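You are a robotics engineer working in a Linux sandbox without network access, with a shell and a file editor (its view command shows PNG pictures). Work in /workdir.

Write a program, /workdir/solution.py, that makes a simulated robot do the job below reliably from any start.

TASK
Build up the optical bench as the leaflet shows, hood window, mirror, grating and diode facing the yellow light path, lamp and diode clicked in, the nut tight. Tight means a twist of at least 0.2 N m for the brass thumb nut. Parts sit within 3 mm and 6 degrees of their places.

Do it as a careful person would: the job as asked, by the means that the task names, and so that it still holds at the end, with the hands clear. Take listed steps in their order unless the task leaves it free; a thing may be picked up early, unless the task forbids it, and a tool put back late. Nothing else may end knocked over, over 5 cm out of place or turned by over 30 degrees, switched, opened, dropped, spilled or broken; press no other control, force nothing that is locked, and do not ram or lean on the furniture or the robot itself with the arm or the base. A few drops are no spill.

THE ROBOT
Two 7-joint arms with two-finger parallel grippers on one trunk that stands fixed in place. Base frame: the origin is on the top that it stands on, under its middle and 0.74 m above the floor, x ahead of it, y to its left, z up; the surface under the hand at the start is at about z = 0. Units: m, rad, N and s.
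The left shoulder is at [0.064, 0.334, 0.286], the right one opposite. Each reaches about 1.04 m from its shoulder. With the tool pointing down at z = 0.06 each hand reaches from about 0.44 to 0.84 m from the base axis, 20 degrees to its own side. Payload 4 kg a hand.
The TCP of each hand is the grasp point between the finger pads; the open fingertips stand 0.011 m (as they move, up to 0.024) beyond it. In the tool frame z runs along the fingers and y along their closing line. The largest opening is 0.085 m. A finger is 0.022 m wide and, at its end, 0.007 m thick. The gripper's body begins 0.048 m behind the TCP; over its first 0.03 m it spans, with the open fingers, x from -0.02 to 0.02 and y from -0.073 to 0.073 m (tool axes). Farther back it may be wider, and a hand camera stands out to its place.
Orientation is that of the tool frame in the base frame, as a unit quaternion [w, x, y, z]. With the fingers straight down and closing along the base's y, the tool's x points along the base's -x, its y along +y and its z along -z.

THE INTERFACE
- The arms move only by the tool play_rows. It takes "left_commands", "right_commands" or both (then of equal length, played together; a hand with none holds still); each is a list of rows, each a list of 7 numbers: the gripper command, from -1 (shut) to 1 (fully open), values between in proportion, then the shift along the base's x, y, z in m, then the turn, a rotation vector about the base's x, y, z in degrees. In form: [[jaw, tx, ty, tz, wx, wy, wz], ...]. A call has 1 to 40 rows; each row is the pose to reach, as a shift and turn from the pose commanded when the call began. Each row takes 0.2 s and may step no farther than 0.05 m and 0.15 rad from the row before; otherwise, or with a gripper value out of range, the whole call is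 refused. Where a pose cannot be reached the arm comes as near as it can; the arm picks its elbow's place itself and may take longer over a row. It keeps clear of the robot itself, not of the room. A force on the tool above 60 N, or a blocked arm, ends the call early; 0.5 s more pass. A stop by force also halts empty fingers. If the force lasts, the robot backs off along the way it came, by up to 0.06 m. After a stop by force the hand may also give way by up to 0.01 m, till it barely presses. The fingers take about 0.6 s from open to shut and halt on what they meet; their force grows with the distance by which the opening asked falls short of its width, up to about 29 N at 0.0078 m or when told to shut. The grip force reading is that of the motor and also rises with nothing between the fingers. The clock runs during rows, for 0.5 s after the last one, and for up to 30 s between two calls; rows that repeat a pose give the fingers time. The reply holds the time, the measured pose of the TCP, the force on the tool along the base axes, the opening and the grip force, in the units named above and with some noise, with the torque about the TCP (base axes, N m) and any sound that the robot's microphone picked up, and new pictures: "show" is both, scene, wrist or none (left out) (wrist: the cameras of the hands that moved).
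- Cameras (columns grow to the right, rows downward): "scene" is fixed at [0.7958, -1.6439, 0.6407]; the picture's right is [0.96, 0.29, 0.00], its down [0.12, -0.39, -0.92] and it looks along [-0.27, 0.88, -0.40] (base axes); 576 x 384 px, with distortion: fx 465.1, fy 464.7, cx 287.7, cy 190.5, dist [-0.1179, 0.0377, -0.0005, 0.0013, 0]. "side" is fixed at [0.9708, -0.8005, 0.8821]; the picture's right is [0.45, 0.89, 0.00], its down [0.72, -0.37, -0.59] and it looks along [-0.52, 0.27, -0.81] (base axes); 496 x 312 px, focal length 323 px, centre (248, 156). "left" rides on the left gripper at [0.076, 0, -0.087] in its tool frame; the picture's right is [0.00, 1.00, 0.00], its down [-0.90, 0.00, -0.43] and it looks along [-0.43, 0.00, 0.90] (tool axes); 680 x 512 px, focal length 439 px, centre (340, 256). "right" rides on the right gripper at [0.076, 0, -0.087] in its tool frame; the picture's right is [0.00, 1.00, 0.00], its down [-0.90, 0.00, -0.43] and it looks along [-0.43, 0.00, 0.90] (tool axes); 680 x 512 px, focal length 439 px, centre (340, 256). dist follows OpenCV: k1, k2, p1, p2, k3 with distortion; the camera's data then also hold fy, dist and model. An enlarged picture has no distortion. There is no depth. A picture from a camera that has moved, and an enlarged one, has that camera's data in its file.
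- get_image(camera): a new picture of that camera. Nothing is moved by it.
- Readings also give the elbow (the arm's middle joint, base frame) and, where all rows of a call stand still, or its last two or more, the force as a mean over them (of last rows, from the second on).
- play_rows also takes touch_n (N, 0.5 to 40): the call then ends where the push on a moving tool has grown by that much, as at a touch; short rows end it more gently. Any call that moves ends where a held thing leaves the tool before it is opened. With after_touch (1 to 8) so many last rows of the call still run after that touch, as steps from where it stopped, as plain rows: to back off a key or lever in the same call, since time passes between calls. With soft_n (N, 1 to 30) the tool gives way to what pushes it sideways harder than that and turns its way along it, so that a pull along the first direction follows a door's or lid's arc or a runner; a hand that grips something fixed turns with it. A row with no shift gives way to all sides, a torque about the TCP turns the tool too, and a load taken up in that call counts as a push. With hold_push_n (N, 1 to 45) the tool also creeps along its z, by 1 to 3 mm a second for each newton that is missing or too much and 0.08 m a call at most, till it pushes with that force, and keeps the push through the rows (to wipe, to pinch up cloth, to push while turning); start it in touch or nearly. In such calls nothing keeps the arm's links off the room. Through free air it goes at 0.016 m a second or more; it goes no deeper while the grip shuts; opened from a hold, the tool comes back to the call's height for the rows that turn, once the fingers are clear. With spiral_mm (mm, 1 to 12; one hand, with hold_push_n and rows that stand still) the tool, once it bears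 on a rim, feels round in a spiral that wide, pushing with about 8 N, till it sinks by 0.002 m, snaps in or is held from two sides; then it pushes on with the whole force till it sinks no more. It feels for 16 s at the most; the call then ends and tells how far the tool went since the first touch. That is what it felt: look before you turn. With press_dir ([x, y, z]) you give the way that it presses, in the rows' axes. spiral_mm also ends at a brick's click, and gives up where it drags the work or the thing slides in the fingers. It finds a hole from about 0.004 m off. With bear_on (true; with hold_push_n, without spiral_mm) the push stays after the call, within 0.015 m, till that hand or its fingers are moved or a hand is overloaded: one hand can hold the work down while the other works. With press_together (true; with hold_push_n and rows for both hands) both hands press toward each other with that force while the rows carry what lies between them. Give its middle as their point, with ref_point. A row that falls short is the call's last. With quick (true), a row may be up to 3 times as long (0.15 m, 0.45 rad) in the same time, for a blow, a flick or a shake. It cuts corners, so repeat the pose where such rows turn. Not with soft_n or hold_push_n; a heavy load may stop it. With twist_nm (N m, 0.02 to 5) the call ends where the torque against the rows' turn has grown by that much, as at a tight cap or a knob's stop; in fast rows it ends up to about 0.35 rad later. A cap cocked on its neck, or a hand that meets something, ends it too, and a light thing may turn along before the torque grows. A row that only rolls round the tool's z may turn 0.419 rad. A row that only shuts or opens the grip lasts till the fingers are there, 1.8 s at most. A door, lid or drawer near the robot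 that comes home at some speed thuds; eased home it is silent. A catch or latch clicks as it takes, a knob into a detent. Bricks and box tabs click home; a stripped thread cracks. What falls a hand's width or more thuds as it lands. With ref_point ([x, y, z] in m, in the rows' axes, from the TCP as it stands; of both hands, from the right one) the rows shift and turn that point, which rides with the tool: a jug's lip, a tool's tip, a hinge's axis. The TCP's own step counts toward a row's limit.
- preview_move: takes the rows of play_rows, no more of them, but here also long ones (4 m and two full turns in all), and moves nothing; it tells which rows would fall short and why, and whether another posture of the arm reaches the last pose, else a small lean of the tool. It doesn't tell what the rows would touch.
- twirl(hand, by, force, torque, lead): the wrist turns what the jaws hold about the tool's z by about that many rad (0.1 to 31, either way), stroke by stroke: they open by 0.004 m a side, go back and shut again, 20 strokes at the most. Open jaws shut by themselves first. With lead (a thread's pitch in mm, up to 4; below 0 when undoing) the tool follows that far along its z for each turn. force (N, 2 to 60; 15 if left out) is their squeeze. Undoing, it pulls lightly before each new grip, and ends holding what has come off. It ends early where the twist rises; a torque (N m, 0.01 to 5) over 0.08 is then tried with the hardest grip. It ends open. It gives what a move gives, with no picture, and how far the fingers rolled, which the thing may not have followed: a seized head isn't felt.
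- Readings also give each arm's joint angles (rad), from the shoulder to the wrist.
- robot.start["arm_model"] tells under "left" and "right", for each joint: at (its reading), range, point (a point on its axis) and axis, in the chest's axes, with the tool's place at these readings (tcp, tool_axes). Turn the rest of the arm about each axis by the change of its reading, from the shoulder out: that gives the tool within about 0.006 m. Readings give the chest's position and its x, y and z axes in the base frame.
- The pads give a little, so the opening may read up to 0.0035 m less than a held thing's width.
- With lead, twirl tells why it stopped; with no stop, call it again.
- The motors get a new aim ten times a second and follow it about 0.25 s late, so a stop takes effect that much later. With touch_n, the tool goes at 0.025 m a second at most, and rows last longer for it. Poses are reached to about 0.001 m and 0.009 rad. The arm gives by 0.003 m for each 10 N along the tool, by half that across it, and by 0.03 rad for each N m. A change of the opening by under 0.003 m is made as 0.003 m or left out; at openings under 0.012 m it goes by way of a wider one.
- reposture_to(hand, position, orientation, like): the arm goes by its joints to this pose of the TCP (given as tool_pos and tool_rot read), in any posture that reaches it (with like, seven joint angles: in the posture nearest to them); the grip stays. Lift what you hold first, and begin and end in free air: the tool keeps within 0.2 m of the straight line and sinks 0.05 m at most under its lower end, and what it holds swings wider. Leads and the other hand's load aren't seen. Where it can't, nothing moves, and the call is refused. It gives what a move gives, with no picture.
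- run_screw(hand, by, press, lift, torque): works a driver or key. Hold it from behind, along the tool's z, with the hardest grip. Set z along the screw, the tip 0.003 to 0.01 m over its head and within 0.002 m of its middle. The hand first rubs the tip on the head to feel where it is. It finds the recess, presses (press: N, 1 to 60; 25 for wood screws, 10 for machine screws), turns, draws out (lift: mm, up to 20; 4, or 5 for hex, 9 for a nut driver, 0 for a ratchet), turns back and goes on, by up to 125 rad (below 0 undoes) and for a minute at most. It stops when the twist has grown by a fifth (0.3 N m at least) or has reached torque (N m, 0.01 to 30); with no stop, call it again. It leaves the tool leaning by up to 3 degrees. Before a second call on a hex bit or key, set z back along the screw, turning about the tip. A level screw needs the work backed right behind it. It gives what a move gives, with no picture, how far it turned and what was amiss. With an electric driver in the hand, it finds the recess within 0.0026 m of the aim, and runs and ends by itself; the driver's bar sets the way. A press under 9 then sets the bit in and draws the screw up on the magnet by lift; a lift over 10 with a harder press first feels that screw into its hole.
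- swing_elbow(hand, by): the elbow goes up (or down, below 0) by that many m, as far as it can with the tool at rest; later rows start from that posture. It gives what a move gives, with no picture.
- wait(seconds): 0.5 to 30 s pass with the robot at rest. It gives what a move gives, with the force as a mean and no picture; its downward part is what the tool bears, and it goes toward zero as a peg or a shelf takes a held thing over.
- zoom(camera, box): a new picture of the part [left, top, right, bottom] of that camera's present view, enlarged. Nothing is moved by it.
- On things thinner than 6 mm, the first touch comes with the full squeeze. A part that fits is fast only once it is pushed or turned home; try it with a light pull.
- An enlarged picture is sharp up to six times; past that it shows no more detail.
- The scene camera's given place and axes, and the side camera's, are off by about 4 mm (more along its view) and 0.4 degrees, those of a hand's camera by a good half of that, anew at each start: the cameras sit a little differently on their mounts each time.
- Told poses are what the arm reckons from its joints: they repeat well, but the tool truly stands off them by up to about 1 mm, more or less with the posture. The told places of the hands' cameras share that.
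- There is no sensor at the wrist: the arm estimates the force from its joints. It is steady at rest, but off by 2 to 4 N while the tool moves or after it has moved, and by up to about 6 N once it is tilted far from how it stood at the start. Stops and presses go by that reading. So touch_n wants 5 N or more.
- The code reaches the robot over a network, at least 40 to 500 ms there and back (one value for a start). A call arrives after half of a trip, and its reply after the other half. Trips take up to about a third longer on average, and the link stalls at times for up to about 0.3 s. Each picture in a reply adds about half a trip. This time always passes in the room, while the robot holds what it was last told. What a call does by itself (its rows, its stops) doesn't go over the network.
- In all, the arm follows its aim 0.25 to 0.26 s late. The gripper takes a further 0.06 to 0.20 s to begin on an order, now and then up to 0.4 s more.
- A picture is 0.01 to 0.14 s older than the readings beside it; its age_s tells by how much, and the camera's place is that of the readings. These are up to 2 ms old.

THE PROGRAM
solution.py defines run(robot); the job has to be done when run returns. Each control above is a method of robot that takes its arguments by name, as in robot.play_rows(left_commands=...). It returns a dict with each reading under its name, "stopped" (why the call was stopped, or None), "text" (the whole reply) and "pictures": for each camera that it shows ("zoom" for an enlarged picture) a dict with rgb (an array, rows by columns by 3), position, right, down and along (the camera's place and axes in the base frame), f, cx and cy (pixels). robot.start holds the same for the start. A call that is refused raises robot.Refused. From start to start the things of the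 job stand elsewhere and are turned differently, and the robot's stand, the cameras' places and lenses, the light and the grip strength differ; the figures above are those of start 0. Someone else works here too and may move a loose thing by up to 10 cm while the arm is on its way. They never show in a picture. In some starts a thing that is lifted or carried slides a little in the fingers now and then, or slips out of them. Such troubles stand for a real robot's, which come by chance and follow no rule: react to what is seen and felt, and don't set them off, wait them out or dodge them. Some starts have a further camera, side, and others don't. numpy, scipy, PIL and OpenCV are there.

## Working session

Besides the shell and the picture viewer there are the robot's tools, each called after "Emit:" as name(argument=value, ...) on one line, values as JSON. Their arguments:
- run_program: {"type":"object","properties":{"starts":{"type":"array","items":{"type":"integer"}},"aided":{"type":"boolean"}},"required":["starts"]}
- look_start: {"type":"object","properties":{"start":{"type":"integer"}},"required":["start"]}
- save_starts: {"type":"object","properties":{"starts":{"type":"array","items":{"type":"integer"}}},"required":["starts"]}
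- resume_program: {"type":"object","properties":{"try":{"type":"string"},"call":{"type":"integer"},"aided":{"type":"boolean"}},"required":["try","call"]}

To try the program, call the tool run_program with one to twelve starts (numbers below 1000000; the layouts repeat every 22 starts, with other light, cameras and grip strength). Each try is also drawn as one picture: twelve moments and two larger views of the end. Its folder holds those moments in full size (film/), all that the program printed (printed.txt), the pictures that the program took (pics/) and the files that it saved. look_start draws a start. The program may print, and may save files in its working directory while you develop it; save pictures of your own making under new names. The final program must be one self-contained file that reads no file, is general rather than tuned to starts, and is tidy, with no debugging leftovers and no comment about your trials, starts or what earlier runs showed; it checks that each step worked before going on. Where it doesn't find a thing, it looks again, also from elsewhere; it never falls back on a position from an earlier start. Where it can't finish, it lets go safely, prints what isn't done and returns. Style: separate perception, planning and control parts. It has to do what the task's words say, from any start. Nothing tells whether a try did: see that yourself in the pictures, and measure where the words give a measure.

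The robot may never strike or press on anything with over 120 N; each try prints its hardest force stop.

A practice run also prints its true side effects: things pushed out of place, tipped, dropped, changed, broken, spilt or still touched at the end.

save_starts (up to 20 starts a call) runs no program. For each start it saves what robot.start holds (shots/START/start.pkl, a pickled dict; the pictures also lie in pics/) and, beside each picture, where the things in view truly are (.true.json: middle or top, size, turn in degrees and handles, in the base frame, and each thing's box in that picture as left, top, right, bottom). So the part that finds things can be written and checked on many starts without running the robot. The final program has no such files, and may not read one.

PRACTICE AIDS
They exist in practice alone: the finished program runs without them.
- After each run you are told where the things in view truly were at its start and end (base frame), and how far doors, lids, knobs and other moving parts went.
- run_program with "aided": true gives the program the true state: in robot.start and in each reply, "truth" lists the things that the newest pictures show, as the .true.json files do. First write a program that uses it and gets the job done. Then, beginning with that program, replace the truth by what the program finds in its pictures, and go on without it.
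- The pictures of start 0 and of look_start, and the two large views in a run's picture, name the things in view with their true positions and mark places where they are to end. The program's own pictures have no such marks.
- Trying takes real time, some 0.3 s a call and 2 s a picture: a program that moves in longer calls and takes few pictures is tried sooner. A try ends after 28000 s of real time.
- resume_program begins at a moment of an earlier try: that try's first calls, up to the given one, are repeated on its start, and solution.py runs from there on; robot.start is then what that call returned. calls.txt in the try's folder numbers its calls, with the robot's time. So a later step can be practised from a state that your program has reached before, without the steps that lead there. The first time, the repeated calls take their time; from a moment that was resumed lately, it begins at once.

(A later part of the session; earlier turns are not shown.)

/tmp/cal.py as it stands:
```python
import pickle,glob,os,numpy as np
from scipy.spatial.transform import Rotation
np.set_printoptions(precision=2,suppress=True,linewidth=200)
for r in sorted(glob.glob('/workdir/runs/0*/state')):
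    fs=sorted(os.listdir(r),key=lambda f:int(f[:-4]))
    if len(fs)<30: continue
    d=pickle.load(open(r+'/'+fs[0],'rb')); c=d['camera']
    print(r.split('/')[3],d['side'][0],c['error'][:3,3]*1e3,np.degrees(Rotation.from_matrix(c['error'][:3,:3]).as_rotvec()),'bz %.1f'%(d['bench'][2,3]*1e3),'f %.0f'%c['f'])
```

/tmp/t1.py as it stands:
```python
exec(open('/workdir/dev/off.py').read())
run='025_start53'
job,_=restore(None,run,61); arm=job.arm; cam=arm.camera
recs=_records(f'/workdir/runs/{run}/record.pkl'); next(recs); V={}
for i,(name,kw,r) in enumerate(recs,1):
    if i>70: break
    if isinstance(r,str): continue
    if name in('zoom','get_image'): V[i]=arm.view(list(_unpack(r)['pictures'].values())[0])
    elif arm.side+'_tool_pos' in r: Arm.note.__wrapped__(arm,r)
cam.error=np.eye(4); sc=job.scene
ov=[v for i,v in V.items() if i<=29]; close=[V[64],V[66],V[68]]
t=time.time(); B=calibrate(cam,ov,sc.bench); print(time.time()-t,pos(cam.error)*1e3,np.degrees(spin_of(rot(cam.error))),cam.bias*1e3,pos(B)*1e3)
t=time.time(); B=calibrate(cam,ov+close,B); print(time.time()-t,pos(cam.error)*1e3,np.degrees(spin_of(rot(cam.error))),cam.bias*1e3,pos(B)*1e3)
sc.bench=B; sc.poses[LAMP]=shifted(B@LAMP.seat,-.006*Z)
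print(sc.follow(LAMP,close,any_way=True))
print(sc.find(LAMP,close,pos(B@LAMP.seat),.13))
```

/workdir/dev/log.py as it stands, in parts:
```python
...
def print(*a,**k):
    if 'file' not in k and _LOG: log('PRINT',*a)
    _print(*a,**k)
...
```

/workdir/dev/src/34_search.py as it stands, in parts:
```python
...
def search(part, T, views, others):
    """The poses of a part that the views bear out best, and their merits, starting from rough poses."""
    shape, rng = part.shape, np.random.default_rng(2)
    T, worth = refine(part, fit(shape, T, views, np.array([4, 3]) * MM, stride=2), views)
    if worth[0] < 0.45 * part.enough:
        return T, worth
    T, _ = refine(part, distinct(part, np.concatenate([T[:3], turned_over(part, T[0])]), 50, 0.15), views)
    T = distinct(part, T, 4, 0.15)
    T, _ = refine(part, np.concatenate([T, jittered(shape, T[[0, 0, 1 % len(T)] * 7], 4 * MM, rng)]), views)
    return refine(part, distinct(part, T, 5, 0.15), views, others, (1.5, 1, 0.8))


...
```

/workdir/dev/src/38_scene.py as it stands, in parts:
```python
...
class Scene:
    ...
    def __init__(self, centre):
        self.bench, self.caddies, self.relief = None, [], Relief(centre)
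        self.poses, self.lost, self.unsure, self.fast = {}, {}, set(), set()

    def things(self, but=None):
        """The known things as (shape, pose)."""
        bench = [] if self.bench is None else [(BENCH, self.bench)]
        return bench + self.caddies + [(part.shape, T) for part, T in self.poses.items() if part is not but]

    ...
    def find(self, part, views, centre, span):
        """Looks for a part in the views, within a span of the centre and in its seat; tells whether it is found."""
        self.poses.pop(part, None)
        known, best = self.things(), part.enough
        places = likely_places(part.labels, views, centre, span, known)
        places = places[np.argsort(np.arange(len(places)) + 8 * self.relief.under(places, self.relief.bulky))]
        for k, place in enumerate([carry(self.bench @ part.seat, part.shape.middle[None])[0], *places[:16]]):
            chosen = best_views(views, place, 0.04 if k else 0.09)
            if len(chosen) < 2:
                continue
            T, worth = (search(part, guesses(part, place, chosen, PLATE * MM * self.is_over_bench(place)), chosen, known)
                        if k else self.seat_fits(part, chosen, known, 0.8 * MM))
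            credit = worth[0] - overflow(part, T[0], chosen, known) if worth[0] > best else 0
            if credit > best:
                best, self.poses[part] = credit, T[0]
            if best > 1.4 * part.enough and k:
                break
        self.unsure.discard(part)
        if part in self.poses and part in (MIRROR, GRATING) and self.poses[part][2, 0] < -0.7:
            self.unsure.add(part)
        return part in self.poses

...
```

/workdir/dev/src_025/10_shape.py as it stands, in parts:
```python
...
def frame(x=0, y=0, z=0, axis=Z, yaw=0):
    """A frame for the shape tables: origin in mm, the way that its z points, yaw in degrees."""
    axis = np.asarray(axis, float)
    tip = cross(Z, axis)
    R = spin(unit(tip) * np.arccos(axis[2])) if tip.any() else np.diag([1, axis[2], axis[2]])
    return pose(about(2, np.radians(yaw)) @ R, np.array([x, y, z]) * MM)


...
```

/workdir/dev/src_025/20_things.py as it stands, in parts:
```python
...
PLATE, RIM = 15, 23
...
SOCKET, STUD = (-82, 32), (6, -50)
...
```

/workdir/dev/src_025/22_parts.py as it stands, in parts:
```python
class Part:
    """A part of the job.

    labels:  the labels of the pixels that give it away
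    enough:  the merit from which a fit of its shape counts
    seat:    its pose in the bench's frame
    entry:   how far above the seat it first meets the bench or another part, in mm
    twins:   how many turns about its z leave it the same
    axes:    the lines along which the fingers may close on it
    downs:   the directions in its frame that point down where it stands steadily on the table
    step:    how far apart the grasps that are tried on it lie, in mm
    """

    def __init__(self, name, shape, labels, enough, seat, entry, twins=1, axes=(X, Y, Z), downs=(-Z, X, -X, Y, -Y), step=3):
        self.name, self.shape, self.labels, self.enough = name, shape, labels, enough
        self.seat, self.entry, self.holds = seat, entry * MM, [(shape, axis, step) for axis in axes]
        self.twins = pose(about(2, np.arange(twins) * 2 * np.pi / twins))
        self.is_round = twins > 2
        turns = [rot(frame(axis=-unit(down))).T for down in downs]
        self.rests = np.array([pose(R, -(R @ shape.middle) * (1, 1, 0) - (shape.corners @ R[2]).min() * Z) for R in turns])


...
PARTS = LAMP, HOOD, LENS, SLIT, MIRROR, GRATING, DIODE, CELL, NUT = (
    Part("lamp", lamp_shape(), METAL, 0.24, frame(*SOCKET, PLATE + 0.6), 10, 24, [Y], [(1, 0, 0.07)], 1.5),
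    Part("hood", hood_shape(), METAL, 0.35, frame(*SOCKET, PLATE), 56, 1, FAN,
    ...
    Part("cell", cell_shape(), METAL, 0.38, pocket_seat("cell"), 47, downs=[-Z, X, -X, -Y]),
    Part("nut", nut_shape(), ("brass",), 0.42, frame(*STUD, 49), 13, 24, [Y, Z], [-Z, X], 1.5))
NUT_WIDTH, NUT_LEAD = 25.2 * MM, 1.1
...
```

```bash
cd /workdir; cat > /tmp/m3.py <<'EOF'
import re,glob,collections,numpy as np
D=collections.defaultdict(list)
for f in sorted(glob.glob('/workdir/runs/0*/log.txt')):
    run=f.split('/')[3]
    if run[:3] not in('017','018','021','025'): continue
    for l in open(f):
        m=re.match(r'\[(\d+)\]  (held|review|follow) (\w+) (?:True |False )?m([-\d.]+) (.*)',l)
        if m and run!='025_start53' and (m[2]!='follow' or 'misfit' in l): D[m[3],m[2]].append((float(m[4]),run[1:3]+'_'+run[9:],int(m[1]),'x' if 'NONE' in l or 'False' in l else ''))
for p,v in sorted(D.items()):
    v.sort(); ms=np.array([x[0] for x in v])
    print(p,len(v),np.percentile(ms,[5,10,25,50,75]).round(2),' '.join('%.2f%s(%s:%d)'%(x[0],x[3],x[1],x[2]) for x in v[:7]))
EOF
python3 /tmp/m3.py
```

```text
('cell', 'follow') 33 [0.92 0.96 1.01 1.1  1.18] 0.88(21_44:238) 0.90(21_50:294) 0.93(25_52:349) 0.95(17_30:434) 0.98(18_36:290) 0.99(17_51:393) 1.00(25_68:386)
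('cell', 'held') 113 [0.76 0.8  0.91 1.04 1.12] 0.50(21_54:376) 0.50(21_54:379) 0.55(17_30:431) 0.57(17_30:417) 0.72(25_57:393) 0.75(17_46:288) 0.76(17_30:419)
('cell', 'review') 14 [0.76 0.87 0.96 1.03 1.11] 0.57(21_54:341) 0.86(21_45:304) 0.90(25_68:335) 0.95(17_46:257) 0.97(21_54:366) 0.99(17_32:325) 1.00(21_49:370)
('diode', 'follow') 30 [0.75 0.81 1.06 1.23 1.36] 0.72(21_49:350) 0.75(18_40:268) 0.76(17_51:322) 0.82(17_38:224) 0.83(18_41:300) 0.91(25_73:393) 0.93(21_42:288)
('diode', 'held') 147 [0.53 0.62 0.78 0.96 1.04] 0.28(18_59:372) 0.28(25_81:368) 0.38(25_68:292) 0.50(25_57:372) 0.50(25_60:225) 0.51(17_46:238) 0.53(21_50:265)
('diode', 'review') 40 [1.18 1.27 1.41 1.47 1.54] 0.97(25_52:288) 1.02(18_33:197) 1.19(18_40:202) 1.26(25_57:335) 1.27(21_49:302) 1.28(25_57:310) 1.32(18_36:215)
('grating', 'follow') 66 [0.94 0.98 1.08 1.14 1.23] 0.83(17_46:405) 0.88(25_57:467) 0.92(18_40:231) 0.94(17_32:411) 0.94(21_49:454) 0.95(25_60:301) 0.98(18_40:189)
('grating', 'held') 131 [0.91 1.08 1.2  1.3  1.39] 0.53(25_57:273) 0.72(17_37:332) 0.89(17_37:341) 0.89(25_57:264) 0.89(25_57:268) 0.90(17_37:337) 0.91(17_37:339)
('grating', 'review') 14 [0.98 1.05 1.08 1.25 1.35] 0.87(25_57:283) 1.04(17_37:298) 1.06(18_40:196) 1.08(17_37:304) 1.09(25_57:473) 1.17(18_59:285) 1.19(17_37:356)
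('hood', 'follow') 34 [0.73 0.75 0.82 0.86 0.91] 0.70(18_33:320) 0.72(17_46:405) 0.73(25_57:467) 0.74(25_81:566) 0.76(21_54:448) 0.79(17_38:327) 0.81(17_30:480)
('hood', 'held') 128 [0.48 0.51 0.7  0.82 0.89] 0.46(17_37:155) 0.46(17_37:157) 0.47(21_48:93) 0.47(25_81:161) 0.48(18_59:164) 0.48(21_48:95) 0.48(25_73:190)
('hood', 'review') 54 [0.77 0.83 0.88 0.99 1.05] 0.65(17_37:122) 0.70(25_57:94) 0.76(17_37:96) 0.77(25_81:130) 0.80(25_81:97) 0.82(18_33:103) 0.84(17_30:177)
('lamp', 'follow') 2 [0.92 0.92 0.93 0.94 0.94] 0.92(18_31:63) 0.95(18_31:66)
('lamp', 'held') 150 [0.69 0.72 0.77 0.83 0.87] 0.51(17_30:92) 0.53(25_57:66) 0.58(25_57:50) 0.64(17_30:46) 0.68(17_30:96) 0.68(17_30:106) 0.68(21_54:62)
('lamp', 'review') 30 [0.48 0.55 0.7  0.74 0.8 ] 0.26(25_73:75) 0.46(17_30:37) 0.51(25_57:38) 0.55(18_34:35) 0.61(17_46:35) 0.62(17_51:37) 0.70(18_36:34)
('lens', 'follow') 64 [0.83 0.86 0.95 1.09 1.31] 0.68(25_57:467) 0.75(18_40:132) 0.76(18_33:320) 0.83(18_34:369) 0.84(17_30:196) 0.84(25_68:498) 0.86(17_32:411)
('lens', 'held') 110 [0.83 0.99 1.39 1.5  1.55] 0.73(17_30:186) 0.78(17_30:189) 0.78(17_30:191) 0.79(18_40:125) 0.79(18_40:127) 0.81(18_40:122) 0.85(21_45:148)
('lens', 'review') 8 [1.02 1.04 1.32 1.46 1.56] 1.00(17_37:201) 1.05(25_52:151) 1.41(18_40:93) 1.43(17_37:177) 1.50(17_51:195) 1.54(21_42:127) 1.60(17_51:174)
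('mirror', 'follow') 64 [0.88 0.91 0.97 1.06 1.16] 0.76(25_57:467) 0.80(25_69:336) 0.85(18_33:320) 0.88(17_32:411) 0.90(18_59:571) 0.91(17_30:480) 0.91(21_45:370)
('mirror', 'held') 111 [1.02 1.07 1.16 1.34 1.42] 0.89(21_48:154) 0.90(21_48:156) 1.00(17_46:174) 1.02(21_48:256) 1.02(25_68:180) 1.02(25_68:231) 1.03(17_47:157)
('mirror', 'review') 13 [0.94 0.99 1.11 1.28 1.31] 0.86(18_33:171) 0.99(17_30:319) 1.01(21_48:246) 1.11(18_36:164) 1.17(21_45:203) 1.25(21_48:240) 1.28(17_30:273)
('nut', 'follow') 61 [0.96 1.23 1.3  1.39 1.44] 0.61(25_68:410) 0.66(25_68:408) 0.88(25_81:415) 0.96(18_59:420) 1.01(25_68:438) 1.18(17_32:386) 1.23(18_31:304)
('nut', 'held') 107 [0.88 0.97 1.18 1.33 1.4 ] 0.69(25_68:396) 0.72(25_57:431) 0.72(25_68:401) 0.72(25_68:403) 0.85(17_51:451) 0.88(18_59:413) 0.89(18_59:415)
('nut', 'review') 42 [1.04 1.08 1.17 1.3  1.37] -0.73x(17_38:275) 0.97(25_68:435) 1.04(17_51:415) 1.06(25_57:461) 1.08(17_46:305) 1.08(21_42:378) 1.10(17_51:436)
('slit', 'follow') 66 [0.7  0.8  0.88 1.1  1.23] 0.48(25_57:189) 0.54(25_57:467) 0.61(25_73:287) 0.68(17_47:307) 0.74(21_48:550) 0.77(17_30:480) 0.80(17_32:411)
('slit', 'held') 102 [0.84 0.98 1.4  1.52 1.62] 0.67(25_73:278) 0.70(25_73:275) 0.71(25_73:282) 0.72(25_73:280) 0.83(25_57:218) 0.84(25_57:182) 0.92(25_57:184)
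('slit', 'review') 2 [0.75 0.77 0.81 0.88 0.95] 0.74(25_57:196) 1.02(18_36:138)
```

```bash
cd /workdir; cat > /tmp/sub.py <<'EOF'
def sub(path, old, new, count=1):
    p='/workdir/dev/src/'+path; s=open(p).read()
    assert s.count(old)>=1, (path, old)
    assert count!=1 or s.count(old)==1, (path, old, s.count(old))
    open(p,'w').write(s.replace(old,new))
EOF
python3 - <<'EOF'
exec(open('/tmp/sub.py').read())
sub('22_parts.py','''    step:    how far apart the grasps that are tried on it lie, in mm
''','''    step:    how far apart the grasps that are tried on it lie, in mm
    faint:   the merit that will do in a search from afar, if that is less than enough
''')
sub('22_parts.py','''    def __init__(self, name, shape, labels, enough, seat, entry, twins=1, axes=(X, Y, Z), downs=(-Z, X, -X, Y, -Y), step=3):
        self.name, self.shape, self.labels, self.enough = name, shape, labels, enough
''','''    def __init__(self, name, shape, labels, enough, seat, entry, twins=1, axes=(X, Y, Z), downs=(-Z, X, -X, Y, -Y),
                 step=3, faint=None):
        self.name, self.shape, self.labels, self.enough, self.faint = name, shape, labels, enough, faint or enough
''')
sub('22_parts.py','''METAL, 0.24, frame(*SOCKET, PLATE + 0.6), 10, 24, [Y], [(1, 0, 0.07)], 1.5),''','''METAL, 0.42, frame(*SOCKET, PLATE + 0.6), 10, 24, [Y], [(1, 0, 0.07)], 1.5, 0.24),''')
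sub('22_parts.py','''("brass",), 0.42, frame(*STUD, 49), 13, 24, [Y, Z], [-Z, X], 1.5))''','''("brass",), 0.62, frame(*STUD, 49), 13, 24, [Y, Z], [-Z, X], 1.5, 0.42))''')
sub('34_search.py','0.45 * part.enough','0.45 * part.faint')
sub('38_scene.py','known, best = self.things(), part.enough','known, best = self.things(), part.faint')
sub('38_scene.py','''if worth[0] > best else 0''','''if worth[0] > (best if k else part.enough) else 0''')
sub('38_scene.py','''if best > 1.4 * part.enough and k:''','''if best > 1.4 * part.faint and k:''')
EOF
python3 dev/build.py dev/log.py; awk 'length>125' dev/src/*.py; OMP_NUM_THREADS=1 python3 /tmp/t1.py; grep -n "enough\|faint" dev/src/*.py
```

```text
0.9422495365142822 [-0.3   1.25  1.08] [0.14 0.12 0.13] [-0.   -0.13 -0.78 -0.65  4.62 -1.07 -0.13] [ 493.65 -648.56   -0.06]
1.1620256900787354 [0.1  1.62 0.86] [0.18 0.08 0.12] [-0.    0.1  -0.63 -0.73  4.4  -1.1  -0.12] [ 493.64 -648.49   -0.06]
[61]  review lamp 0 m-0.03 [0. 0. 0.] 0.0deg low 9.5 misfit [ 0.  0. -6.] 0.0
0
[61] find lamp (array([ 547.7, -612.2,   31.4]), array([-0.96, -0.25, -0.15])) 0.7s
True
dev/src/22_parts.py:7:    enough:  the merit from which a fit of its shape counts
dev/src/22_parts.py:14:    faint:   the merit that will do in a search from afar, if that is less than enough
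dev/src/22_parts.py:17:    def __init__(self, name, shape, labels, enough, seat, entry, twins=1, axes=(X, Y, Z), downs=(-Z, X, -X, Y, -Y),
dev/src/22_parts.py:18:                 step=3, faint=None):
dev/src/22_parts.py:19:        self.name, self.shape, self.labels, self.enough, self.faint = name, shape, labels, enough, faint or enough
dev/src/34_search.py:179:    if worth[0] < 0.45 * part.faint:
dev/src/38_scene.py:94:        known, best = self.things(), part.faint
dev/src/38_scene.py:103:            credit = worth[0] - overflow(part, T[0], chosen, known) if worth[0] > (best if k else part.enough) else 0
dev/src/38_scene.py:106:            if best > 1.4 * part.faint and k:
dev/src/38_scene.py:126:        Gives the fit's merit as a multiple of what is enough, or 0 if the part is no longer about where it was.
dev/src/38_scene.py:138:        if worth < (1.1 if len(views) == 1 else 0.8) * part.enough:
dev/src/38_scene.py:142:        return worth / part.enough
dev/src/38_scene.py:161:        if worth.max() < 0.5 * part.enough:
dev/src/50_arm.py:64:    def reposture(self, q, enough=0.012):
dev/src/50_arm.py:76:        if self.stopped or apart(self.T, T) > enough:
dev/src/60_job.py:321:        enough = 10 * MM if part is NUT else 4.5 * MM
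dev/src/60_job.py:326:            if attempt and arm.T[2, 3] - goal[2, 3] > enough:
dev/src/60_job.py:330:            if arm.T[2, 3] - goal[2, 3] < enough and apart(arm.T, goal) < enough + 0.01:
```

Emit:
run_program(starts=[53,57,55,56,58,61,62,63])

```text
start 53: the program ran to its end; ended at 1020 s after 321 calls; force stops 0; side effects: none; picture: runs/026_start53/film.png
truly, at the start (base frame, m): optical bench middle [0.495, -0.647, 0.031], turned -122.0 degrees; red lens holder middle [0.383, -0.546, 0.02], turned -56.0 degrees; brass slit plate middle [0.421, -0.428, 0.028], turned 45.0 degrees; blue mirror holder middle [0.677, -0.69, 0.028], turned -5.0 degrees; green grating holder middle [0.596, -0.766, 0.02], turned -94.0 degrees; flow cell middle [0.742, -0.738, 0.025], turned -61.0 degrees; lamp hood middle [0.341, -0.329, 0.041], turned 180.0 degrees; diode board middle [0.765, -0.832, 0.01], turned -65.0 degrees; deuterium lamp middle [0.444, -0.351, 0.012], turned -4.0 degrees; brass thumb nut middle [0.676, -0.841, 0.011], turned -95.0 degrees; pump leaflet middle [0.493, 0.139, 0.133], turned -45.0 degrees; steel head block middle [0.231, 0.064, 0.023], turned -45.0 degrees; wash housing middle [0.267, 0.1, 0.015], turned -45.0 degrees; clamp bar middle [0.197, 0.03, 0.013], turned -45.0 degrees; worn seal middle [0.175, -0.011, 0.013], turned -45.0 degrees; dark parts board middle [0.197, 0.069, 0.007], turned -45.0 degrees
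truly, at the end (base frame, m): optical bench middle [0.495, -0.647, 0.031], turned -122.0 degrees; red lens holder middle [0.537, -0.641, 0.035], turned 58.0 degrees; brass slit plate middle [0.513, -0.68, 0.035], turned 58.0 degrees; blue mirror holder middle [0.48, -0.729, 0.035], turned 103.0 degrees; green grating holder middle [0.43, -0.697, 0.035], turned 13.0 degrees; flow cell middle [0.464, -0.634, 0.032], turned -122.0 degrees; lamp hood middle [0.564, -0.598, 0.048], turned -122.0 degrees; diode board middle [0.503, -0.577, 0.037], turned -122.0 degrees; deuterium lamp middle [0.565, -0.595, 0.044], turned 122.0 degrees; brass thumb nut middle [0.449, -0.626, 0.056], turned -145.0 degrees
The bench is built up.
sim 1019s real 1790s cpu 102s 366MB

start 57: the program ran to its end; ended at 970 s after 346 calls; force stops 0; side effects: none; picture: runs/026_start57/film.png
truly, at the start (base frame, m): optical bench middle [0.464, 0.534, 0.031], turned 53.0 degrees; red lens holder middle [0.581, 0.744, 0.02], turned 149.0 degrees; brass slit plate middle [0.674, 0.617, 0.028], turned -40.0 degrees; blue mirror holder middle [0.404, 0.341, 0.028], turned -154.0 degrees; green grating holder middle [0.291, 0.225, 0.02], turned 79.0 degrees; flow cell middle [0.345, 0.321, 0.025], turned -137.0 degrees; lamp hood middle [0.768, 0.809, 0.021], turned 136.0 degrees; diode board middle [0.169, 0.361, 0.006], turned -2.0 degrees; deuterium lamp middle [0.651, 0.684, 0.02], turned 26.0 degrees; brass thumb nut middle [0.247, 0.41, 0.008], turned 62.0 degrees; manifold tank middle [0.276, -0.026, 0.056], turned -135.0 degrees; manifold lid middle [0.409, 0.143, 0.028], turned 135.0 degrees; tube rack middle [0.214, 0.069, 0.038], turned -135.0 degrees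; manifold leaflet middle [0.429, -0.217, 0.133], turned -135.0 degrees; mirror caddy middle [0.328, 0.351, 0.009], turned -137.0 degrees; parts block middle [0.101, -0.165, 0.016], turned -135.0 degrees
truly, at the end (base frame, m): optical bench middle [0.464, 0.534, 0.031], turned 53.0 degrees; red lens holder middle [0.422, 0.531, 0.035], turned -126.0 degrees; brass slit plate middle [0.45, 0.567, 0.035], turned -126.0 degrees; blue mirror holder middle [0.486, 0.614, 0.035], turned -82.0 degrees; green grating holder middle [0.534, 0.578, 0.035], turned -172.0 degrees; flow cell middle [0.495, 0.518, 0.032], turned 53.0 degrees; lamp hood middle [0.392, 0.489, 0.048], turned 52.0 degrees; diode board middle [0.45, 0.465, 0.037], turned 53.0 degrees; deuterium lamp middle [0.39, 0.487, 0.044], turned -40.0 degrees; brass thumb nut middle [0.508, 0.509, 0.056], turned -88.0 degrees; mirror caddy middle [0.327, 0.351, 0.009], turned -137.0 degrees; optics leaflet middle [0.675, 0.322, 0.133], turned -139.0 degrees
The bench is built up.
sim 970s real 1836s cpu 125s 361MB

start 55: the program ran to its end; ended at 937 s after 321 calls; force stops 0; side effects: none; picture: runs/026_start55/film.png
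truly, at the start (base frame, m): optical bench middle [0.485, -0.549, 0.031], turned -125.0 degrees; red lens holder middle [0.373, -0.307, 0.02], turned 166.0 degrees; brass slit plate middle [0.326, -0.345, 0.028], turned 51.0 degrees; blue mirror holder middle [0.75, -0.732, 0.02], turned 146.0 degrees; green grating holder middle [0.538, -0.657, 0.02], turned 141.0 degrees; flow cell middle [0.672, -0.676, 0.025], turned -45.0 degrees; lamp hood middle [0.304, -0.262, 0.033], turned -122.0 degrees; diode board middle [0.671, -0.594, 0.006], turned -90.0 degrees; deuterium lamp middle [0.243, -0.402, 0.019], turned -22.0 degrees; brass thumb nut middle [0.649, -0.812, 0.008], turned -137.0 degrees; scrap tray middle [0.395, -0.143, 0.011], turned -45.0 degrees; pump leaflet middle [0.422, 0.21, 0.133], turned -45.0 degrees; steel head block middle [0.16, 0.134, 0.023], turned -45.0 degrees; wash housing middle [0.197, 0.171, 0.015], turned -45.0 degrees; clamp bar middle [0.126, 0.1, 0.013], turned -45.0 degrees; worn seal middle [0.105, 0.059, 0.013], turned -45.0 degrees
truly, at the end (base frame, m): optical bench middle [0.485, -0.549, 0.031], turned -125.0 degrees; red lens holder middle [0.527, -0.545, 0.035], turned 55.0 degrees; brass slit plate middle [0.5, -0.583, 0.035], turned -125.0 degrees; blue mirror holder middle [0.466, -0.629, 0.035], turned 99.0 degrees; green grating holder middle [0.417, -0.595, 0.035], turned 10.0 degrees; flow cell middle [0.454, -0.535, 0.032], turned -125.0 degrees; lamp hood middle [0.557, -0.503, 0.048], turned -126.0 degrees; diode board middle [0.497, -0.48, 0.037], turned -125.0 degrees; deuterium lamp middle [0.558, -0.501, 0.044], turned -102.0 degrees; brass thumb nut middle [0.44, -0.525, 0.056], turned 122.0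 degrees; mirror caddy middle [0.642, -0.694, 0.009], turned -45.0 degrees
Trying again: the cell has left the hand.
The bench is built up.
sim 937s real 1790s cpu 119s 361MB

start 56: the program ran to its end; ended at 1022 s after 338 calls; force stops 0; side effects: none; picture: runs/026_start56/film.png
truly, at the start (base frame, m): optical bench middle [0.46, -0.555, 0.031], turned -125.0 degrees; red lens holder middle [0.289, -0.459, 0.02], turned 106.0 degrees; brass slit plate middle [0.35, -0.357, 0.028], turned 45.0 degrees; blue mirror holder middle [0.521, -0.673, 0.02], turned 179.0 degrees; green grating holder middle [0.583, -0.762, 0.024], turned 146.0 degrees; flow cell middle [0.674, -0.684, 0.025], turned -47.0 degrees; lamp hood middle [0.339, -0.208, 0.029], turned -19.0 degrees; diode board middle [0.598, -0.652, 0.014], turned 127.0 degrees; deuterium lamp middle [0.357, -0.288, 0.012], turned 69.0 degrees; brass thumb nut middle [0.768, -0.701, 0.008], turned 135.0 degrees; scrap tray middle [0.399, -0.136, 0.011], turned -45.0 degrees; pump leaflet middle [0.422, 0.21, 0.133], turned -45.0 degrees; mirror caddy middle [0.644, -0.702, 0.009], turned -47.0 degrees; steel head block middle [0.16, 0.134, 0.023], turned -45.0 degrees; wash housing middle [0.197, 0.171, 0.015], turned -45.0 degrees; clamp bar middle [0.126, 0.1, 0.013], turned -45.0 degrees
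truly, at the end (base frame, m): optical bench middle [0.459, -0.555, 0.031], turned -125.0 degrees; red lens holder middle [0.502, -0.55, 0.035], turned 55.0 degrees; brass slit plate middle [0.475, -0.588, 0.035], turned -125.0 degrees; blue mirror holder middle [0.441, -0.636, 0.035], turned 100.0 degrees; green grating holder middle [0.392, -0.601, 0.035], turned 10.0 degrees; flow cell middle [0.429, -0.54, 0.032], turned -125.0 degrees; lamp hood middle [0.53, -0.508, 0.048], turned -125.0 degrees; diode board middle [0.471, -0.485, 0.037], turned -125.0 degrees; deuterium lamp middle [0.532, -0.505, 0.044], turned -8.0 degrees; brass thumb nut middle [0.415, -0.531, 0.056], turned -73.0 degrees
Trying again: the hood is not where it was.
The bench is built up.
sim 1022s real 1944s cpu 133s 371MB

start 58: the program ran to its end; ended at 1040 s after 346 calls; force stops 0; side effects: none; picture: runs/026_start58/film.png
truly, at the start (base frame, m): optical bench middle [0.404, -0.554, 0.031], turned -120.0 degrees; red lens holder middle [0.361, -0.383, 0.028], turned -146.0 degrees; brass slit plate middle [0.365, -0.339, 0.028], turned 40.0 degrees; blue mirror holder middle [0.686, -0.794, 0.02], turned -39.0 degrees; green grating holder middle [0.531, -0.737, 0.01], turned -180.0 degrees; flow cell middle [0.724, -0.712, 0.025], turned 41.0 degrees; lamp hood middle [0.297, -0.24, 0.041], turned 137.0 degrees; diode board middle [0.695, -0.633, 0.01], turned 45.0 degrees; deuterium lamp middle [0.258, -0.403, 0.012], turned -92.0 degrees; brass thumb nut middle [0.601, -0.589, 0.008], turned 104.0 degrees; scrap tray middle [0.395, -0.143, 0.011], turned -45.0 degrees; pump leaflet middle [0.422, 0.21, 0.133], turned -45.0 degrees; mirror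 caddy middle [0.642, -0.694, 0.009], turned -45.0 degrees; optics leaflet middle [0.639, -0.349, 0.133], turned -41.0 degrees; lamp caddy middle [0.311, -0.325, 0.009], turned -50.0 degrees; steel head block middle [0.16, 0.134, 0.023], turned -45.0 degrees
truly, at the end (base frame, m): optical bench middle [0.404, -0.554, 0.031], turned -120.0 degrees; red lens holder middle [0.446, -0.545, 0.035], turned 61.0 degrees; brass slit plate middle [0.423, -0.586, 0.035], turned 60.0 degrees; blue mirror holder middle [0.392, -0.636, 0.035], turned 105.0 degrees; green grating holder middle [0.34, -0.606, 0.035], turned 16.0 degrees; flow cell middle [0.372, -0.542, 0.032], turned -120.0 degrees; lamp hood middle [0.47, -0.501, 0.048], turned -121.0 degrees; diode board middle [0.409, -0.483, 0.037], turned -120.0 degrees; deuterium lamp middle [0.472, -0.498, 0.044], turned -48.0 degrees; brass thumb nut middle [0.357, -0.534, 0.056], turned 0.0 degrees; mirror caddy middle [0.642, -0.694, 0.009], turned -45.0 degrees; optics leaflet middle [0.639, -0.349, 0.133], turned -41.0 degrees; manifold lid middle [0.847, -0.581, 0.028], turned -135.0 degrees
Trying again: the fingers did not get hold of the grating.
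The bench is built up.
sim 1040s real 1847s cpu 117s 364MB

start 61: the program ran to its end; ended at 1129 s after 379 calls; force stops 0; side effects: none; picture: runs/026_start61/film.png
truly, at the start (base frame, m): optical bench middle [0.448, -0.593, 0.031], turned -124.0 degrees; red lens holder middle [0.35, -0.392, 0.028], turned 58.0 degrees; brass slit plate middle [0.363, -0.363, 0.028], turned 68.0 degrees; blue mirror holder middle [0.533, -0.704, 0.02], turned 96.0 degrees; green grating holder middle [0.597, -0.658, 0.028], turned -141.0 degrees; flow cell middle [0.75, -0.708, 0.025], turned -113.0 degrees; lamp hood middle [0.234, -0.383, 0.041], turned -74.0 degrees; diode board middle [0.707, -0.647, 0.017], turned -141.0 degrees; deuterium lamp middle [0.342, -0.301, 0.017], turned 22.0 degrees; brass thumb nut middle [0.611, -0.718, 0.016], turned 49.0 degrees; scrap tray middle [0.395, -0.143, 0.011], turned -45.0 degrees; lamp caddy middle [0.309, -0.376, 0.009], turned -22.0 degrees; pump leaflet middle [0.422, 0.21, 0.133], turned -45.0 degrees; optics leaflet middle [0.642, -0.352, 0.133], turned -43.0 degrees; mirror caddy middle [0.656, -0.677, 0.009], turned -51.0 degrees
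truly, at the end (base frame, m): optical bench middle [0.435, -0.532, 0.031], turned -124.0 degrees; red lens holder middle [0.477, -0.526, 0.035], turned -124.0 degrees; brass slit plate middle [0.452, -0.564, 0.035], turned 56.0 degrees; blue mirror holder middle [0.417, -0.613, 0.035], turned 101.0 degrees; green grating holder middle [0.368, -0.58, 0.035], turned 11.0 degrees; flow cell middle [0.404, -0.517, 0.032], turned -124.0 degrees; lamp hood middle [0.506, -0.484, 0.048], turned -123.0 degrees; diode board middle [0.446, -0.462, 0.037], turned -123.0 degrees; deuterium lamp middle [0.507, -0.481, 0.044], turned 180.0 degrees; brass thumb nut middle [0.39, -0.509, 0.056], turned 23.0 degrees; lamp caddy middle [0.309, -0.376, 0.009], turned -22.0 degrees
Trying again: the lamp is not where it was.
Trying again: the cell does not sit right.
The bench is built up.
sim 1129s real 1978s cpu 133s 375MB

start 62: the program ran to its end; ended at 1428 s after 526 calls; force stops 0; side effects: none; picture: runs/026_start62/film.png
truly, at the start (base frame, m): optical bench middle [0.551, -0.609, 0.031], turned -144.0 degrees; red lens holder middle [0.365, -0.28, 0.015], turned -41.0 degrees; brass slit plate middle [0.437, -0.397, 0.028], turned 57.0 degrees; blue mirror holder middle [0.622, -0.726, 0.028], turned 18.0 degrees; green grating holder middle [0.693, -0.653, 0.02], turned 47.0 degrees; flow cell middle [0.765, -0.779, 0.021], turned -12.0 degrees; lamp hood middle [0.341, -0.375, 0.041], turned -44.0 degrees; diode board middle [0.793, -0.821, 0.006], turned 177.0 degrees; deuterium lamp middle [0.3, -0.442, 0.016], turned -81.0 degrees; brass thumb nut middle [0.656, -0.813, 0.016], turned 89.0 degrees; pump leaflet middle [0.493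, 0.139, 0.133], turned -45.0 degrees; lamp caddy middle [0.382, -0.4, 0.009], turned -33.0 degrees; optics leaflet middle [0.716, -0.419, 0.133], turned -47.0 degrees; scrap tray middle [0.465, -0.214, 0.011], turned -45.0 degrees; wash housing middle [0.267, 0.1, 0.015], turned -45.0 degrees; steel head block middle [0.231, 0.064, 0.023], turned -45.0 degrees
truly, at the end (base frame, m): optical bench middle [0.551, -0.609, 0.031], turned -144.0 degrees; red lens holder middle [0.593, -0.618, 0.035], turned -144.0 degrees; brass slit plate middle [0.555, -0.646, 0.035], turned -144.0 degrees; blue mirror holder middle [0.507, -0.679, 0.035], turned 81.0 degrees; green grating holder middle [0.472, -0.631, 0.035], turned -9.0 degrees; flow cell middle [0.527, -0.585, 0.032], turned -144.0 degrees; lamp hood middle [0.635, -0.589, 0.048], turned -143.0 degrees; diode board middle [0.585, -0.547, 0.037], turned -144.0 degrees; deuterium lamp middle [0.636, -0.586, 0.044], turned 44.0 degrees; brass thumb nut middle [0.517, -0.572, 0.056], turned 34.0 degrees; optics leaflet middle [0.716, -0.419, 0.133], turned -47.0 degrees; mirror caddy middle [0.651, -0.776, 0.009], turned -50.0 degrees; manifold lid middle [0.918, -0.652, 0.028], turned -135.0 degrees
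Trying again: stopped (right hand): the held thing left the tool; the commanded pose is now the measured one.
Trying again: the fingers did not get hold of the diode.
Trying again: the diode is not where it should be.
Trying again: stopped in row 13 (right hand): the held thing left the tool; the commanded pose is now the measured one.
The bench is built up.
sim 1428s real 2526s cpu 176s 375MB

start 63: the program ran to its end; ended at 1373 s after 478 calls; force stops 0; side effects: none; picture: runs/026_start63/film.png
truly, at the start (base frame, m): optical bench middle [0.465, -0.545, 0.031], turned -110.0 degrees; red lens holder middle [0.252, -0.401, 0.028], turned -83.0 degrees; brass slit plate middle [0.348, -0.353, 0.028], turned 51.0 degrees; blue mirror holder middle [0.599, -0.763, 0.02], turned 43.0 degrees; green grating holder middle [0.642, -0.577, 0.024], turned -53.0 degrees; flow cell middle [0.758, -0.723, 0.022], turned 33.0 degrees; lamp hood middle [0.32, -0.175, 0.024], turned 46.0 degrees; diode board middle [0.682, -0.621, 0.01], turned 55.0 degrees; deuterium lamp middle [0.395, -0.473, 0.013], turned 157.0 degrees; brass thumb nut middle [0.67, -0.811, 0.008], turned -140.0 degrees; scrap tray middle [0.4, -0.142, 0.011], turned -45.0 degrees; pump leaflet middle [0.422, 0.21, 0.133], turned -45.0 degrees; mirror caddy middle [0.642, -0.694, 0.009], turned -45.0 degrees; steel head block middle [0.16, 0.134, 0.023], turned -45.0 degrees; wash housing middle [0.197, 0.171, 0.015], turned -45.0 degrees; clamp bar middle [0.126, 0.1, 0.013], turned -45.0 degrees
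truly, at the end (base frame, m): optical bench middle [0.465, -0.545, 0.031], turned -110.0 degrees; red lens holder middle [0.504, -0.529, 0.035], turned -110.0 degrees; brass slit plate middle [0.489, -0.573, 0.035], turned -110.0 degrees; blue mirror holder middle [0.467, -0.627, 0.035], turned 115.0 degrees; green grating holder middle [0.411, -0.607, 0.035], turned 25.0 degrees; flow cell middle [0.431, -0.539, 0.032], turned -110.0 degrees; lamp hood middle [0.523, -0.481, 0.048], turned -110.0 degrees; diode board middle [0.458, -0.474, 0.037], turned -111.0 degrees; deuterium lamp middle [0.523, -0.478, 0.044], turned -171.0 degrees; brass thumb nut middle [0.416, -0.533, 0.056], turned 95.0 degrees; mirror caddy middle [0.642, -0.694, 0.009], turned -45.0 degrees
Trying again: stopped (right hand): the held thing left the tool; the commanded pose is now the measured one.
Trying again: the lamp is nowhere to be seen.
Trying again: the lamp is nowhere to be seen.
Trying again: the lamp is nowhere to be seen.
The bench is built up.
sim 1373s real 2527s cpu 209s 392MB
```

```bash
cd /workdir; awk '/advance hood/{exit} 1' runs/026_start63/log.txt | cut -c1-220 | tail -n +9; python3 /tmp/cal.py | tail -8
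```

```text
[27] find lamp (array([ 394.7, -473.2,   12.3]), array([-0.64,  0.77, -0.05])) 1.2s
[35]  bench True s0.73 [-0.  -0.7  0.2] -0.04deg z-0.1
[35] == advance lamp t100
[35] grasp lamp w26 sp9 cost 10.9 tilt 19/105 0.3s
[35] == inspect lamp t100
[41]  review lamp 1.8367580808092434 m0.73 [ 0.2  0.  -1.4] 0.7deg low -1.7 
[41] grasp lamp w26 sp9 cost 12.4 tilt 15/98 1.1s
[42]   grip 35.0 -> 35.5 F [1.1 1.3 1. ]
[43]   go q [ 0.04  0.38  0.74  2.42 -1.15  0.44 -0.22] room 0.08 off 2.2 t120
[44]  follow lamp 1.9393082622804183 m0.81 [ 0.1 -0.8 -0. ] 0.2deg low -1.7 
[44] grasp lamp w26 sp9 cost 11.9 tilt 15/98 0.7s
[46]   move touch=10 off [-0.9  0.4 -0.1] F [1.9 0.1 1.7] w35.2 
[47]   move touch=8 off [-0.  -0.2  0.1] F [-0.1  1.3  0.1] w35.2 
[48]   grip 0.0 -> 25.9 F [0.  1.1 1. ]
[50]  held lamp m0.66 [ 0.2 -0.1  0.6] rot [0. 0. 0.]
[50] place lamp ('rest [-1.    0.   -0.07] at [ 504.6 -752.9   14.5]', 'tilt 3') 0.8s
[52]   go q [-0.74  0.94  0.02  1.19 -0.07  1.06 -0.78] room 0.89 off 3.4 t140
[53]  held lamp m0.64 [-0.2  0.  -1.2] rot [-0.  0.  0.]
[55]   move touch=6 off [-0.3  0.2 -0.9] F [ 1.5 -1.9  0.1] w25.9 
[56]   grip 35.0 -> 34.9 F [ 1.6 -2.1  0.4]
[57] == advance lamp t149
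[57] grasp lamp w26 sp9 cost 5.5 tilt 57/38 0.0s
[59]   go q [-0.14  0.96  0.02  1.84  1.48  0.96 -2.72] room 0.23 off 3.2 t157
[60]  follow lamp 1.723533299468401 m0.73 [ 1.4  0.7 -0. ] 1.4deg low -1.5 
[60] grasp lamp w26 sp9 cost 4.9 tilt 56/38 0.1s
[62]   move touch=10 off [0.6 0.3 0.1] F [ 1.4  2.8 -0.2] w34.9 
[63]   move touch=8 off [ 0.   0.3 -0.3] F [ 1.2  1.5 -0.6] w34.9 
[64]   grip 0.0 -> 25.6 F [ 1.   1.3 -0.3]
[66]  held lamp m0.86 [ 0.9 -0.  -0.3] rot [ 0.  0. -0.]
[66] place lamp ('seat', 'tilt 38') 0.0s
[67]   TEXT stopped (right hand): the held thing left the tool; the commanded pose is now the measured one
[67] PRINT Trying again: stopped (right hand): the held thing left the tool; the commanded pose is now the measured one.
[67] == free_hand t173
[67] == advance lamp t173
[67] == search lamp t173
[68]   grip 85.2 -> 85.1 F [1.8 2.5 1. ]
[74] find lamp False 1.1s
[84] find lamp False 2.5s
[84] == resurvey t216
[105]  bench True s0.54 [ 0.  -0.2  0.4] 0.10deg z-1.4
[105]  follow lens 1.8393554578298392 m0.92 [-0.5  0.1 -0.8] 0.9deg low 7.1 
[105]  follow mirror 1.663214414093551 m0.83 [ 0.9  0.8 -2.9] 1.8deg low -3.4 
[105]  follow grating 1.6836739744125147 m0.93 [ 0.2  0.9 -1.5] 0.5deg low -2.9 
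[105]  follow diode 1.6654195117539883 m0.92 [ 0.1  1.  -1.6] 0.7deg low -2.4 
[105]  follow slit 1.5112908280252322 m0.64 [-0.4  0.7  0. ] 3.0deg low 8.0 
[105]  follow nut 1.5291671802355404 m0.95 [ 0.4  1.1 -1.8] 1.3deg low -2.9 
[105]  follow hood 1.852128637716071 m0.65 [-0.9  0.2 -1. ] 2.9deg low -0.1 
[105]  follow cell 1.793301501954041 m0.68 [-0.1  0.8 -1.9] 2.9deg low -3.1 
[105] find lamp False 6.7s
[105] PRINT Trying again: the lamp is nowhere to be seen.
[105] == free_hand t268
[105] == advance lamp t268
[105] == search lamp t268
[105] == resurvey t268
[127]  bench True s0.56 [-0.1 -0.  -0.4] -0.10deg z-1.8
[127]  follow lens 1.6880521372458497 m0.80 [-0.  -0.2  0.8] 0.9deg low 8.0 
[127]  follow mirror 1.4867533500728696 m0.74 [-0.5  0.1  0.6] 0.9deg low -2.7 
[127]  follow grating 1.5738572348934148 m0.87 [-0.3  0.  -0. ] 0.8deg low -3.0 
[127]  follow diode 1.6311659910708722 m0.90 [ 0.1 -0.2 -0.6] 0.9deg low -3.1 
[127]  follow slit 1.7743918299911363 m0.80 [-0.1 -0.4 -1.6] 0.8deg low 6.4 
[127]  follow nut 1.521143831840027 m0.94 [ 0.1  0.2 -0.5] 0.9deg low -3.5 
[127]  follow hood 1.9577195715399218 m0.69 [-0.7  0.5 -2.1] 1.3deg low -2.3 
[127]  follow cell 1.5315898378206028 m0.58 [0.  0.5 0.5] 1.1deg low -2.5 
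[127] find lamp False 6.3s
[127] PRINT Trying again: the lamp is nowhere to be seen.
[127] == free_hand t328
[127] == advance lamp t328
[127] == search lamp t328
[127] == resurvey t328
[148]  bench True s0.48 [-0.1 -0.  -0.1] 0.00deg z-1.9
[148]  follow lens 1.6928477899252097 m0.85 [-0.   0.2 -0.8] 1.6deg low 6.9 
[148]  follow mirror 1.6597094086666087 m0.83 [0.6 0.2 0.1] 1.1deg low -2.5 
[148]  follow grating 1.56920762751853 m0.86 [0.5 0.4 0.5] 0.5deg low -2.5 
[148]  follow diode 1.5143719481714526 m0.83 [0.2 0.3 0.2] 2.3deg low -2.2 
[148]  follow slit 1.4967946433146926 m0.67 [ 0.1 -0.2  0.4] 1.1deg low 6.6 
[148]  follow nut 1.6498076649547195 m1.02 [ 0.5 -0.   0.1] 2.7deg low -3.6 
[148]  follow hood 1.9390612594394219 m0.68 [ 0.5 -0.8  1.7] 2.1deg low -0.6 
[148]  follow cell 1.5920266620283885 m0.60 [ 0.2  0.  -0.3] 0.3deg low -2.9 
[148] find lamp False 7.2s
[148] PRINT Trying again: the lamp is nowhere to be seen.
[148] == free_hand t386
[148] == advance lamp t386
[148] == search lamp t386
[148] == resurvey t386
[170]  bench True s0.57 [0.3 0.2 0. ] 0.05deg z-1.9
[170]  follow lens 1.6861454817465527 m0.84 [ 0.4  0.2 -0.1] 2.1deg low 6.9 
[170]  follow mirror 1.408660756659158 m0.66 [0.1 0.2 2.3] 0.8deg low 0.0 
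[170]  follow grating 1.6466207099260288 m0.91 [-0.2 -0.2 -1. ] 0.5deg low -3.5 
[170]  follow diode 1.8961171318171492 m1.04 [-0.4 -0.3  0.1] 0.6deg low -2.1 
[170]  follow slit 1.550617276969084 m0.70 [0.3 0.5 0.1] 1.2deg low 6.8 
[170]  follow nut 1.8266446486642756 m1.13 [ 0.2 -0.1  0.5] 1.4deg low -3.1 
[170]  follow hood 1.4907617773596156 m0.52 [ 0.6  0.8 -0.1] 1.8deg low -0.8 
[170]  follow cell 1.5687988486778408 m0.60 [-0.1  0.1  0.6] 0.5deg low -2.5 
[170] find lamp (array([ 517.1, -800.9,   11.1]), array([-0.17,  0.98, -0.12])) 0.9s
[170] == advance lamp t444
[170] grasp lamp w26 sp9 cost 5.9 tilt 59/37 0.0s
[171]   grip 35.0 -> 34.9 F [-0.2  0.8  0.8]
[173]   go q [-0.53  1.03 -0.33  1.84  1.88  1.19 -2.72] room 0.24 off 4.3 t466
[174]  follow lamp 1.6414832599782263 m0.69 [-0.7  0.5 -0. ] 4.0deg low -1.5 
[174] grasp lamp w26 sp9 cost 5.0 tilt 56/37 0.1s
[176]   move touch=10 off [-0.1 -0.3 -1.3] F [1.6 2.5 0.9] w34.9 
[177]   move touch=8 off [-0.7 -0.1  0.8] F [1.2 2.2 0.6] w34.6 
[178]   grip 0.0 -> 25.6 F [1.  2.2 0.6]
[180]  held lamp m0.83 [-0.2 -0.1  0. ] rot [ 0.  0. -0.]
[180] place lamp ('seat', 'tilt 38') 0.0s
[183]   go q [-0.75  0.71 -0.01  1.97 -1.13  0.73 -0.73] room 0.53 off 2.6 t492
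[184]  held lamp m0.88 [0.2 0.2 0.3] rot [0. 0. 0.]
[184]  bench True s0.76 [-1.  -0.1 -0.3] -0.14deg z-2.2
[185]   move touch=10 off [0.6 0.9 0.2] F [1.3 1.5 0.6] w25.6 
[186]  held lamp m0.90 [-0.1 -0.1 -0.1] rot [0. 0. 0.]
[186]  bench True s0.76 [ 0.4 -0.1  0.1] -0.02deg z-2.1
[188]   move touch=8 off [-0.8 -0.8  0.9] F [-3.2 -0.3  3.1] w25.6 
[193]   TEXT right joints allow a turn about the tool's z of: [2.443, -5.934] | heard: snap
[194]   press True went [-0.3  0.  -1.6] F [8.1, 10.5, 14.7, 16.5, 19.4, 2.4]
[195]   grip 35.0 -> 35.2 F [2.1 1.5 2. ]
[197]  bench True s0.80 [ 0.1  0.3 -0.1] -0.08deg z-2.1
026_start53 r [-0.8   1.38  0.78] [0.15 0.18 0.12] bz -0.1 f 439
026_start55 r [ 0.62 -1.65  3.19] [-0.23  0.   -0.06] bz -1.6 f 439
026_start56 r [-0.26 -0.21  0.74] [-0.04  0.09 -0.03] bz 0.4 f 439
026_start57 l [ 1.63 -2.8   4.21] [-0.39 -0.45 -0.04] bz -1.0 f 439
026_start58 r [0.16 0.74 3.1 ] [-0.35 -0.03 -0.21] bz 0.1 f 439
026_start61 r [ 1.09 -0.4   0.36] [0.05 0.06 0.06] bz 0.4 f 439
026_start62 r [-1.11 -3.33  1.74] [-0.01 -0.13  0.07] bz -0.3 f 439
026_start63 r [-0.41  2.12 -1.3 ] [-0.01 -0.16  0.04] bz -0.3 f 439
```

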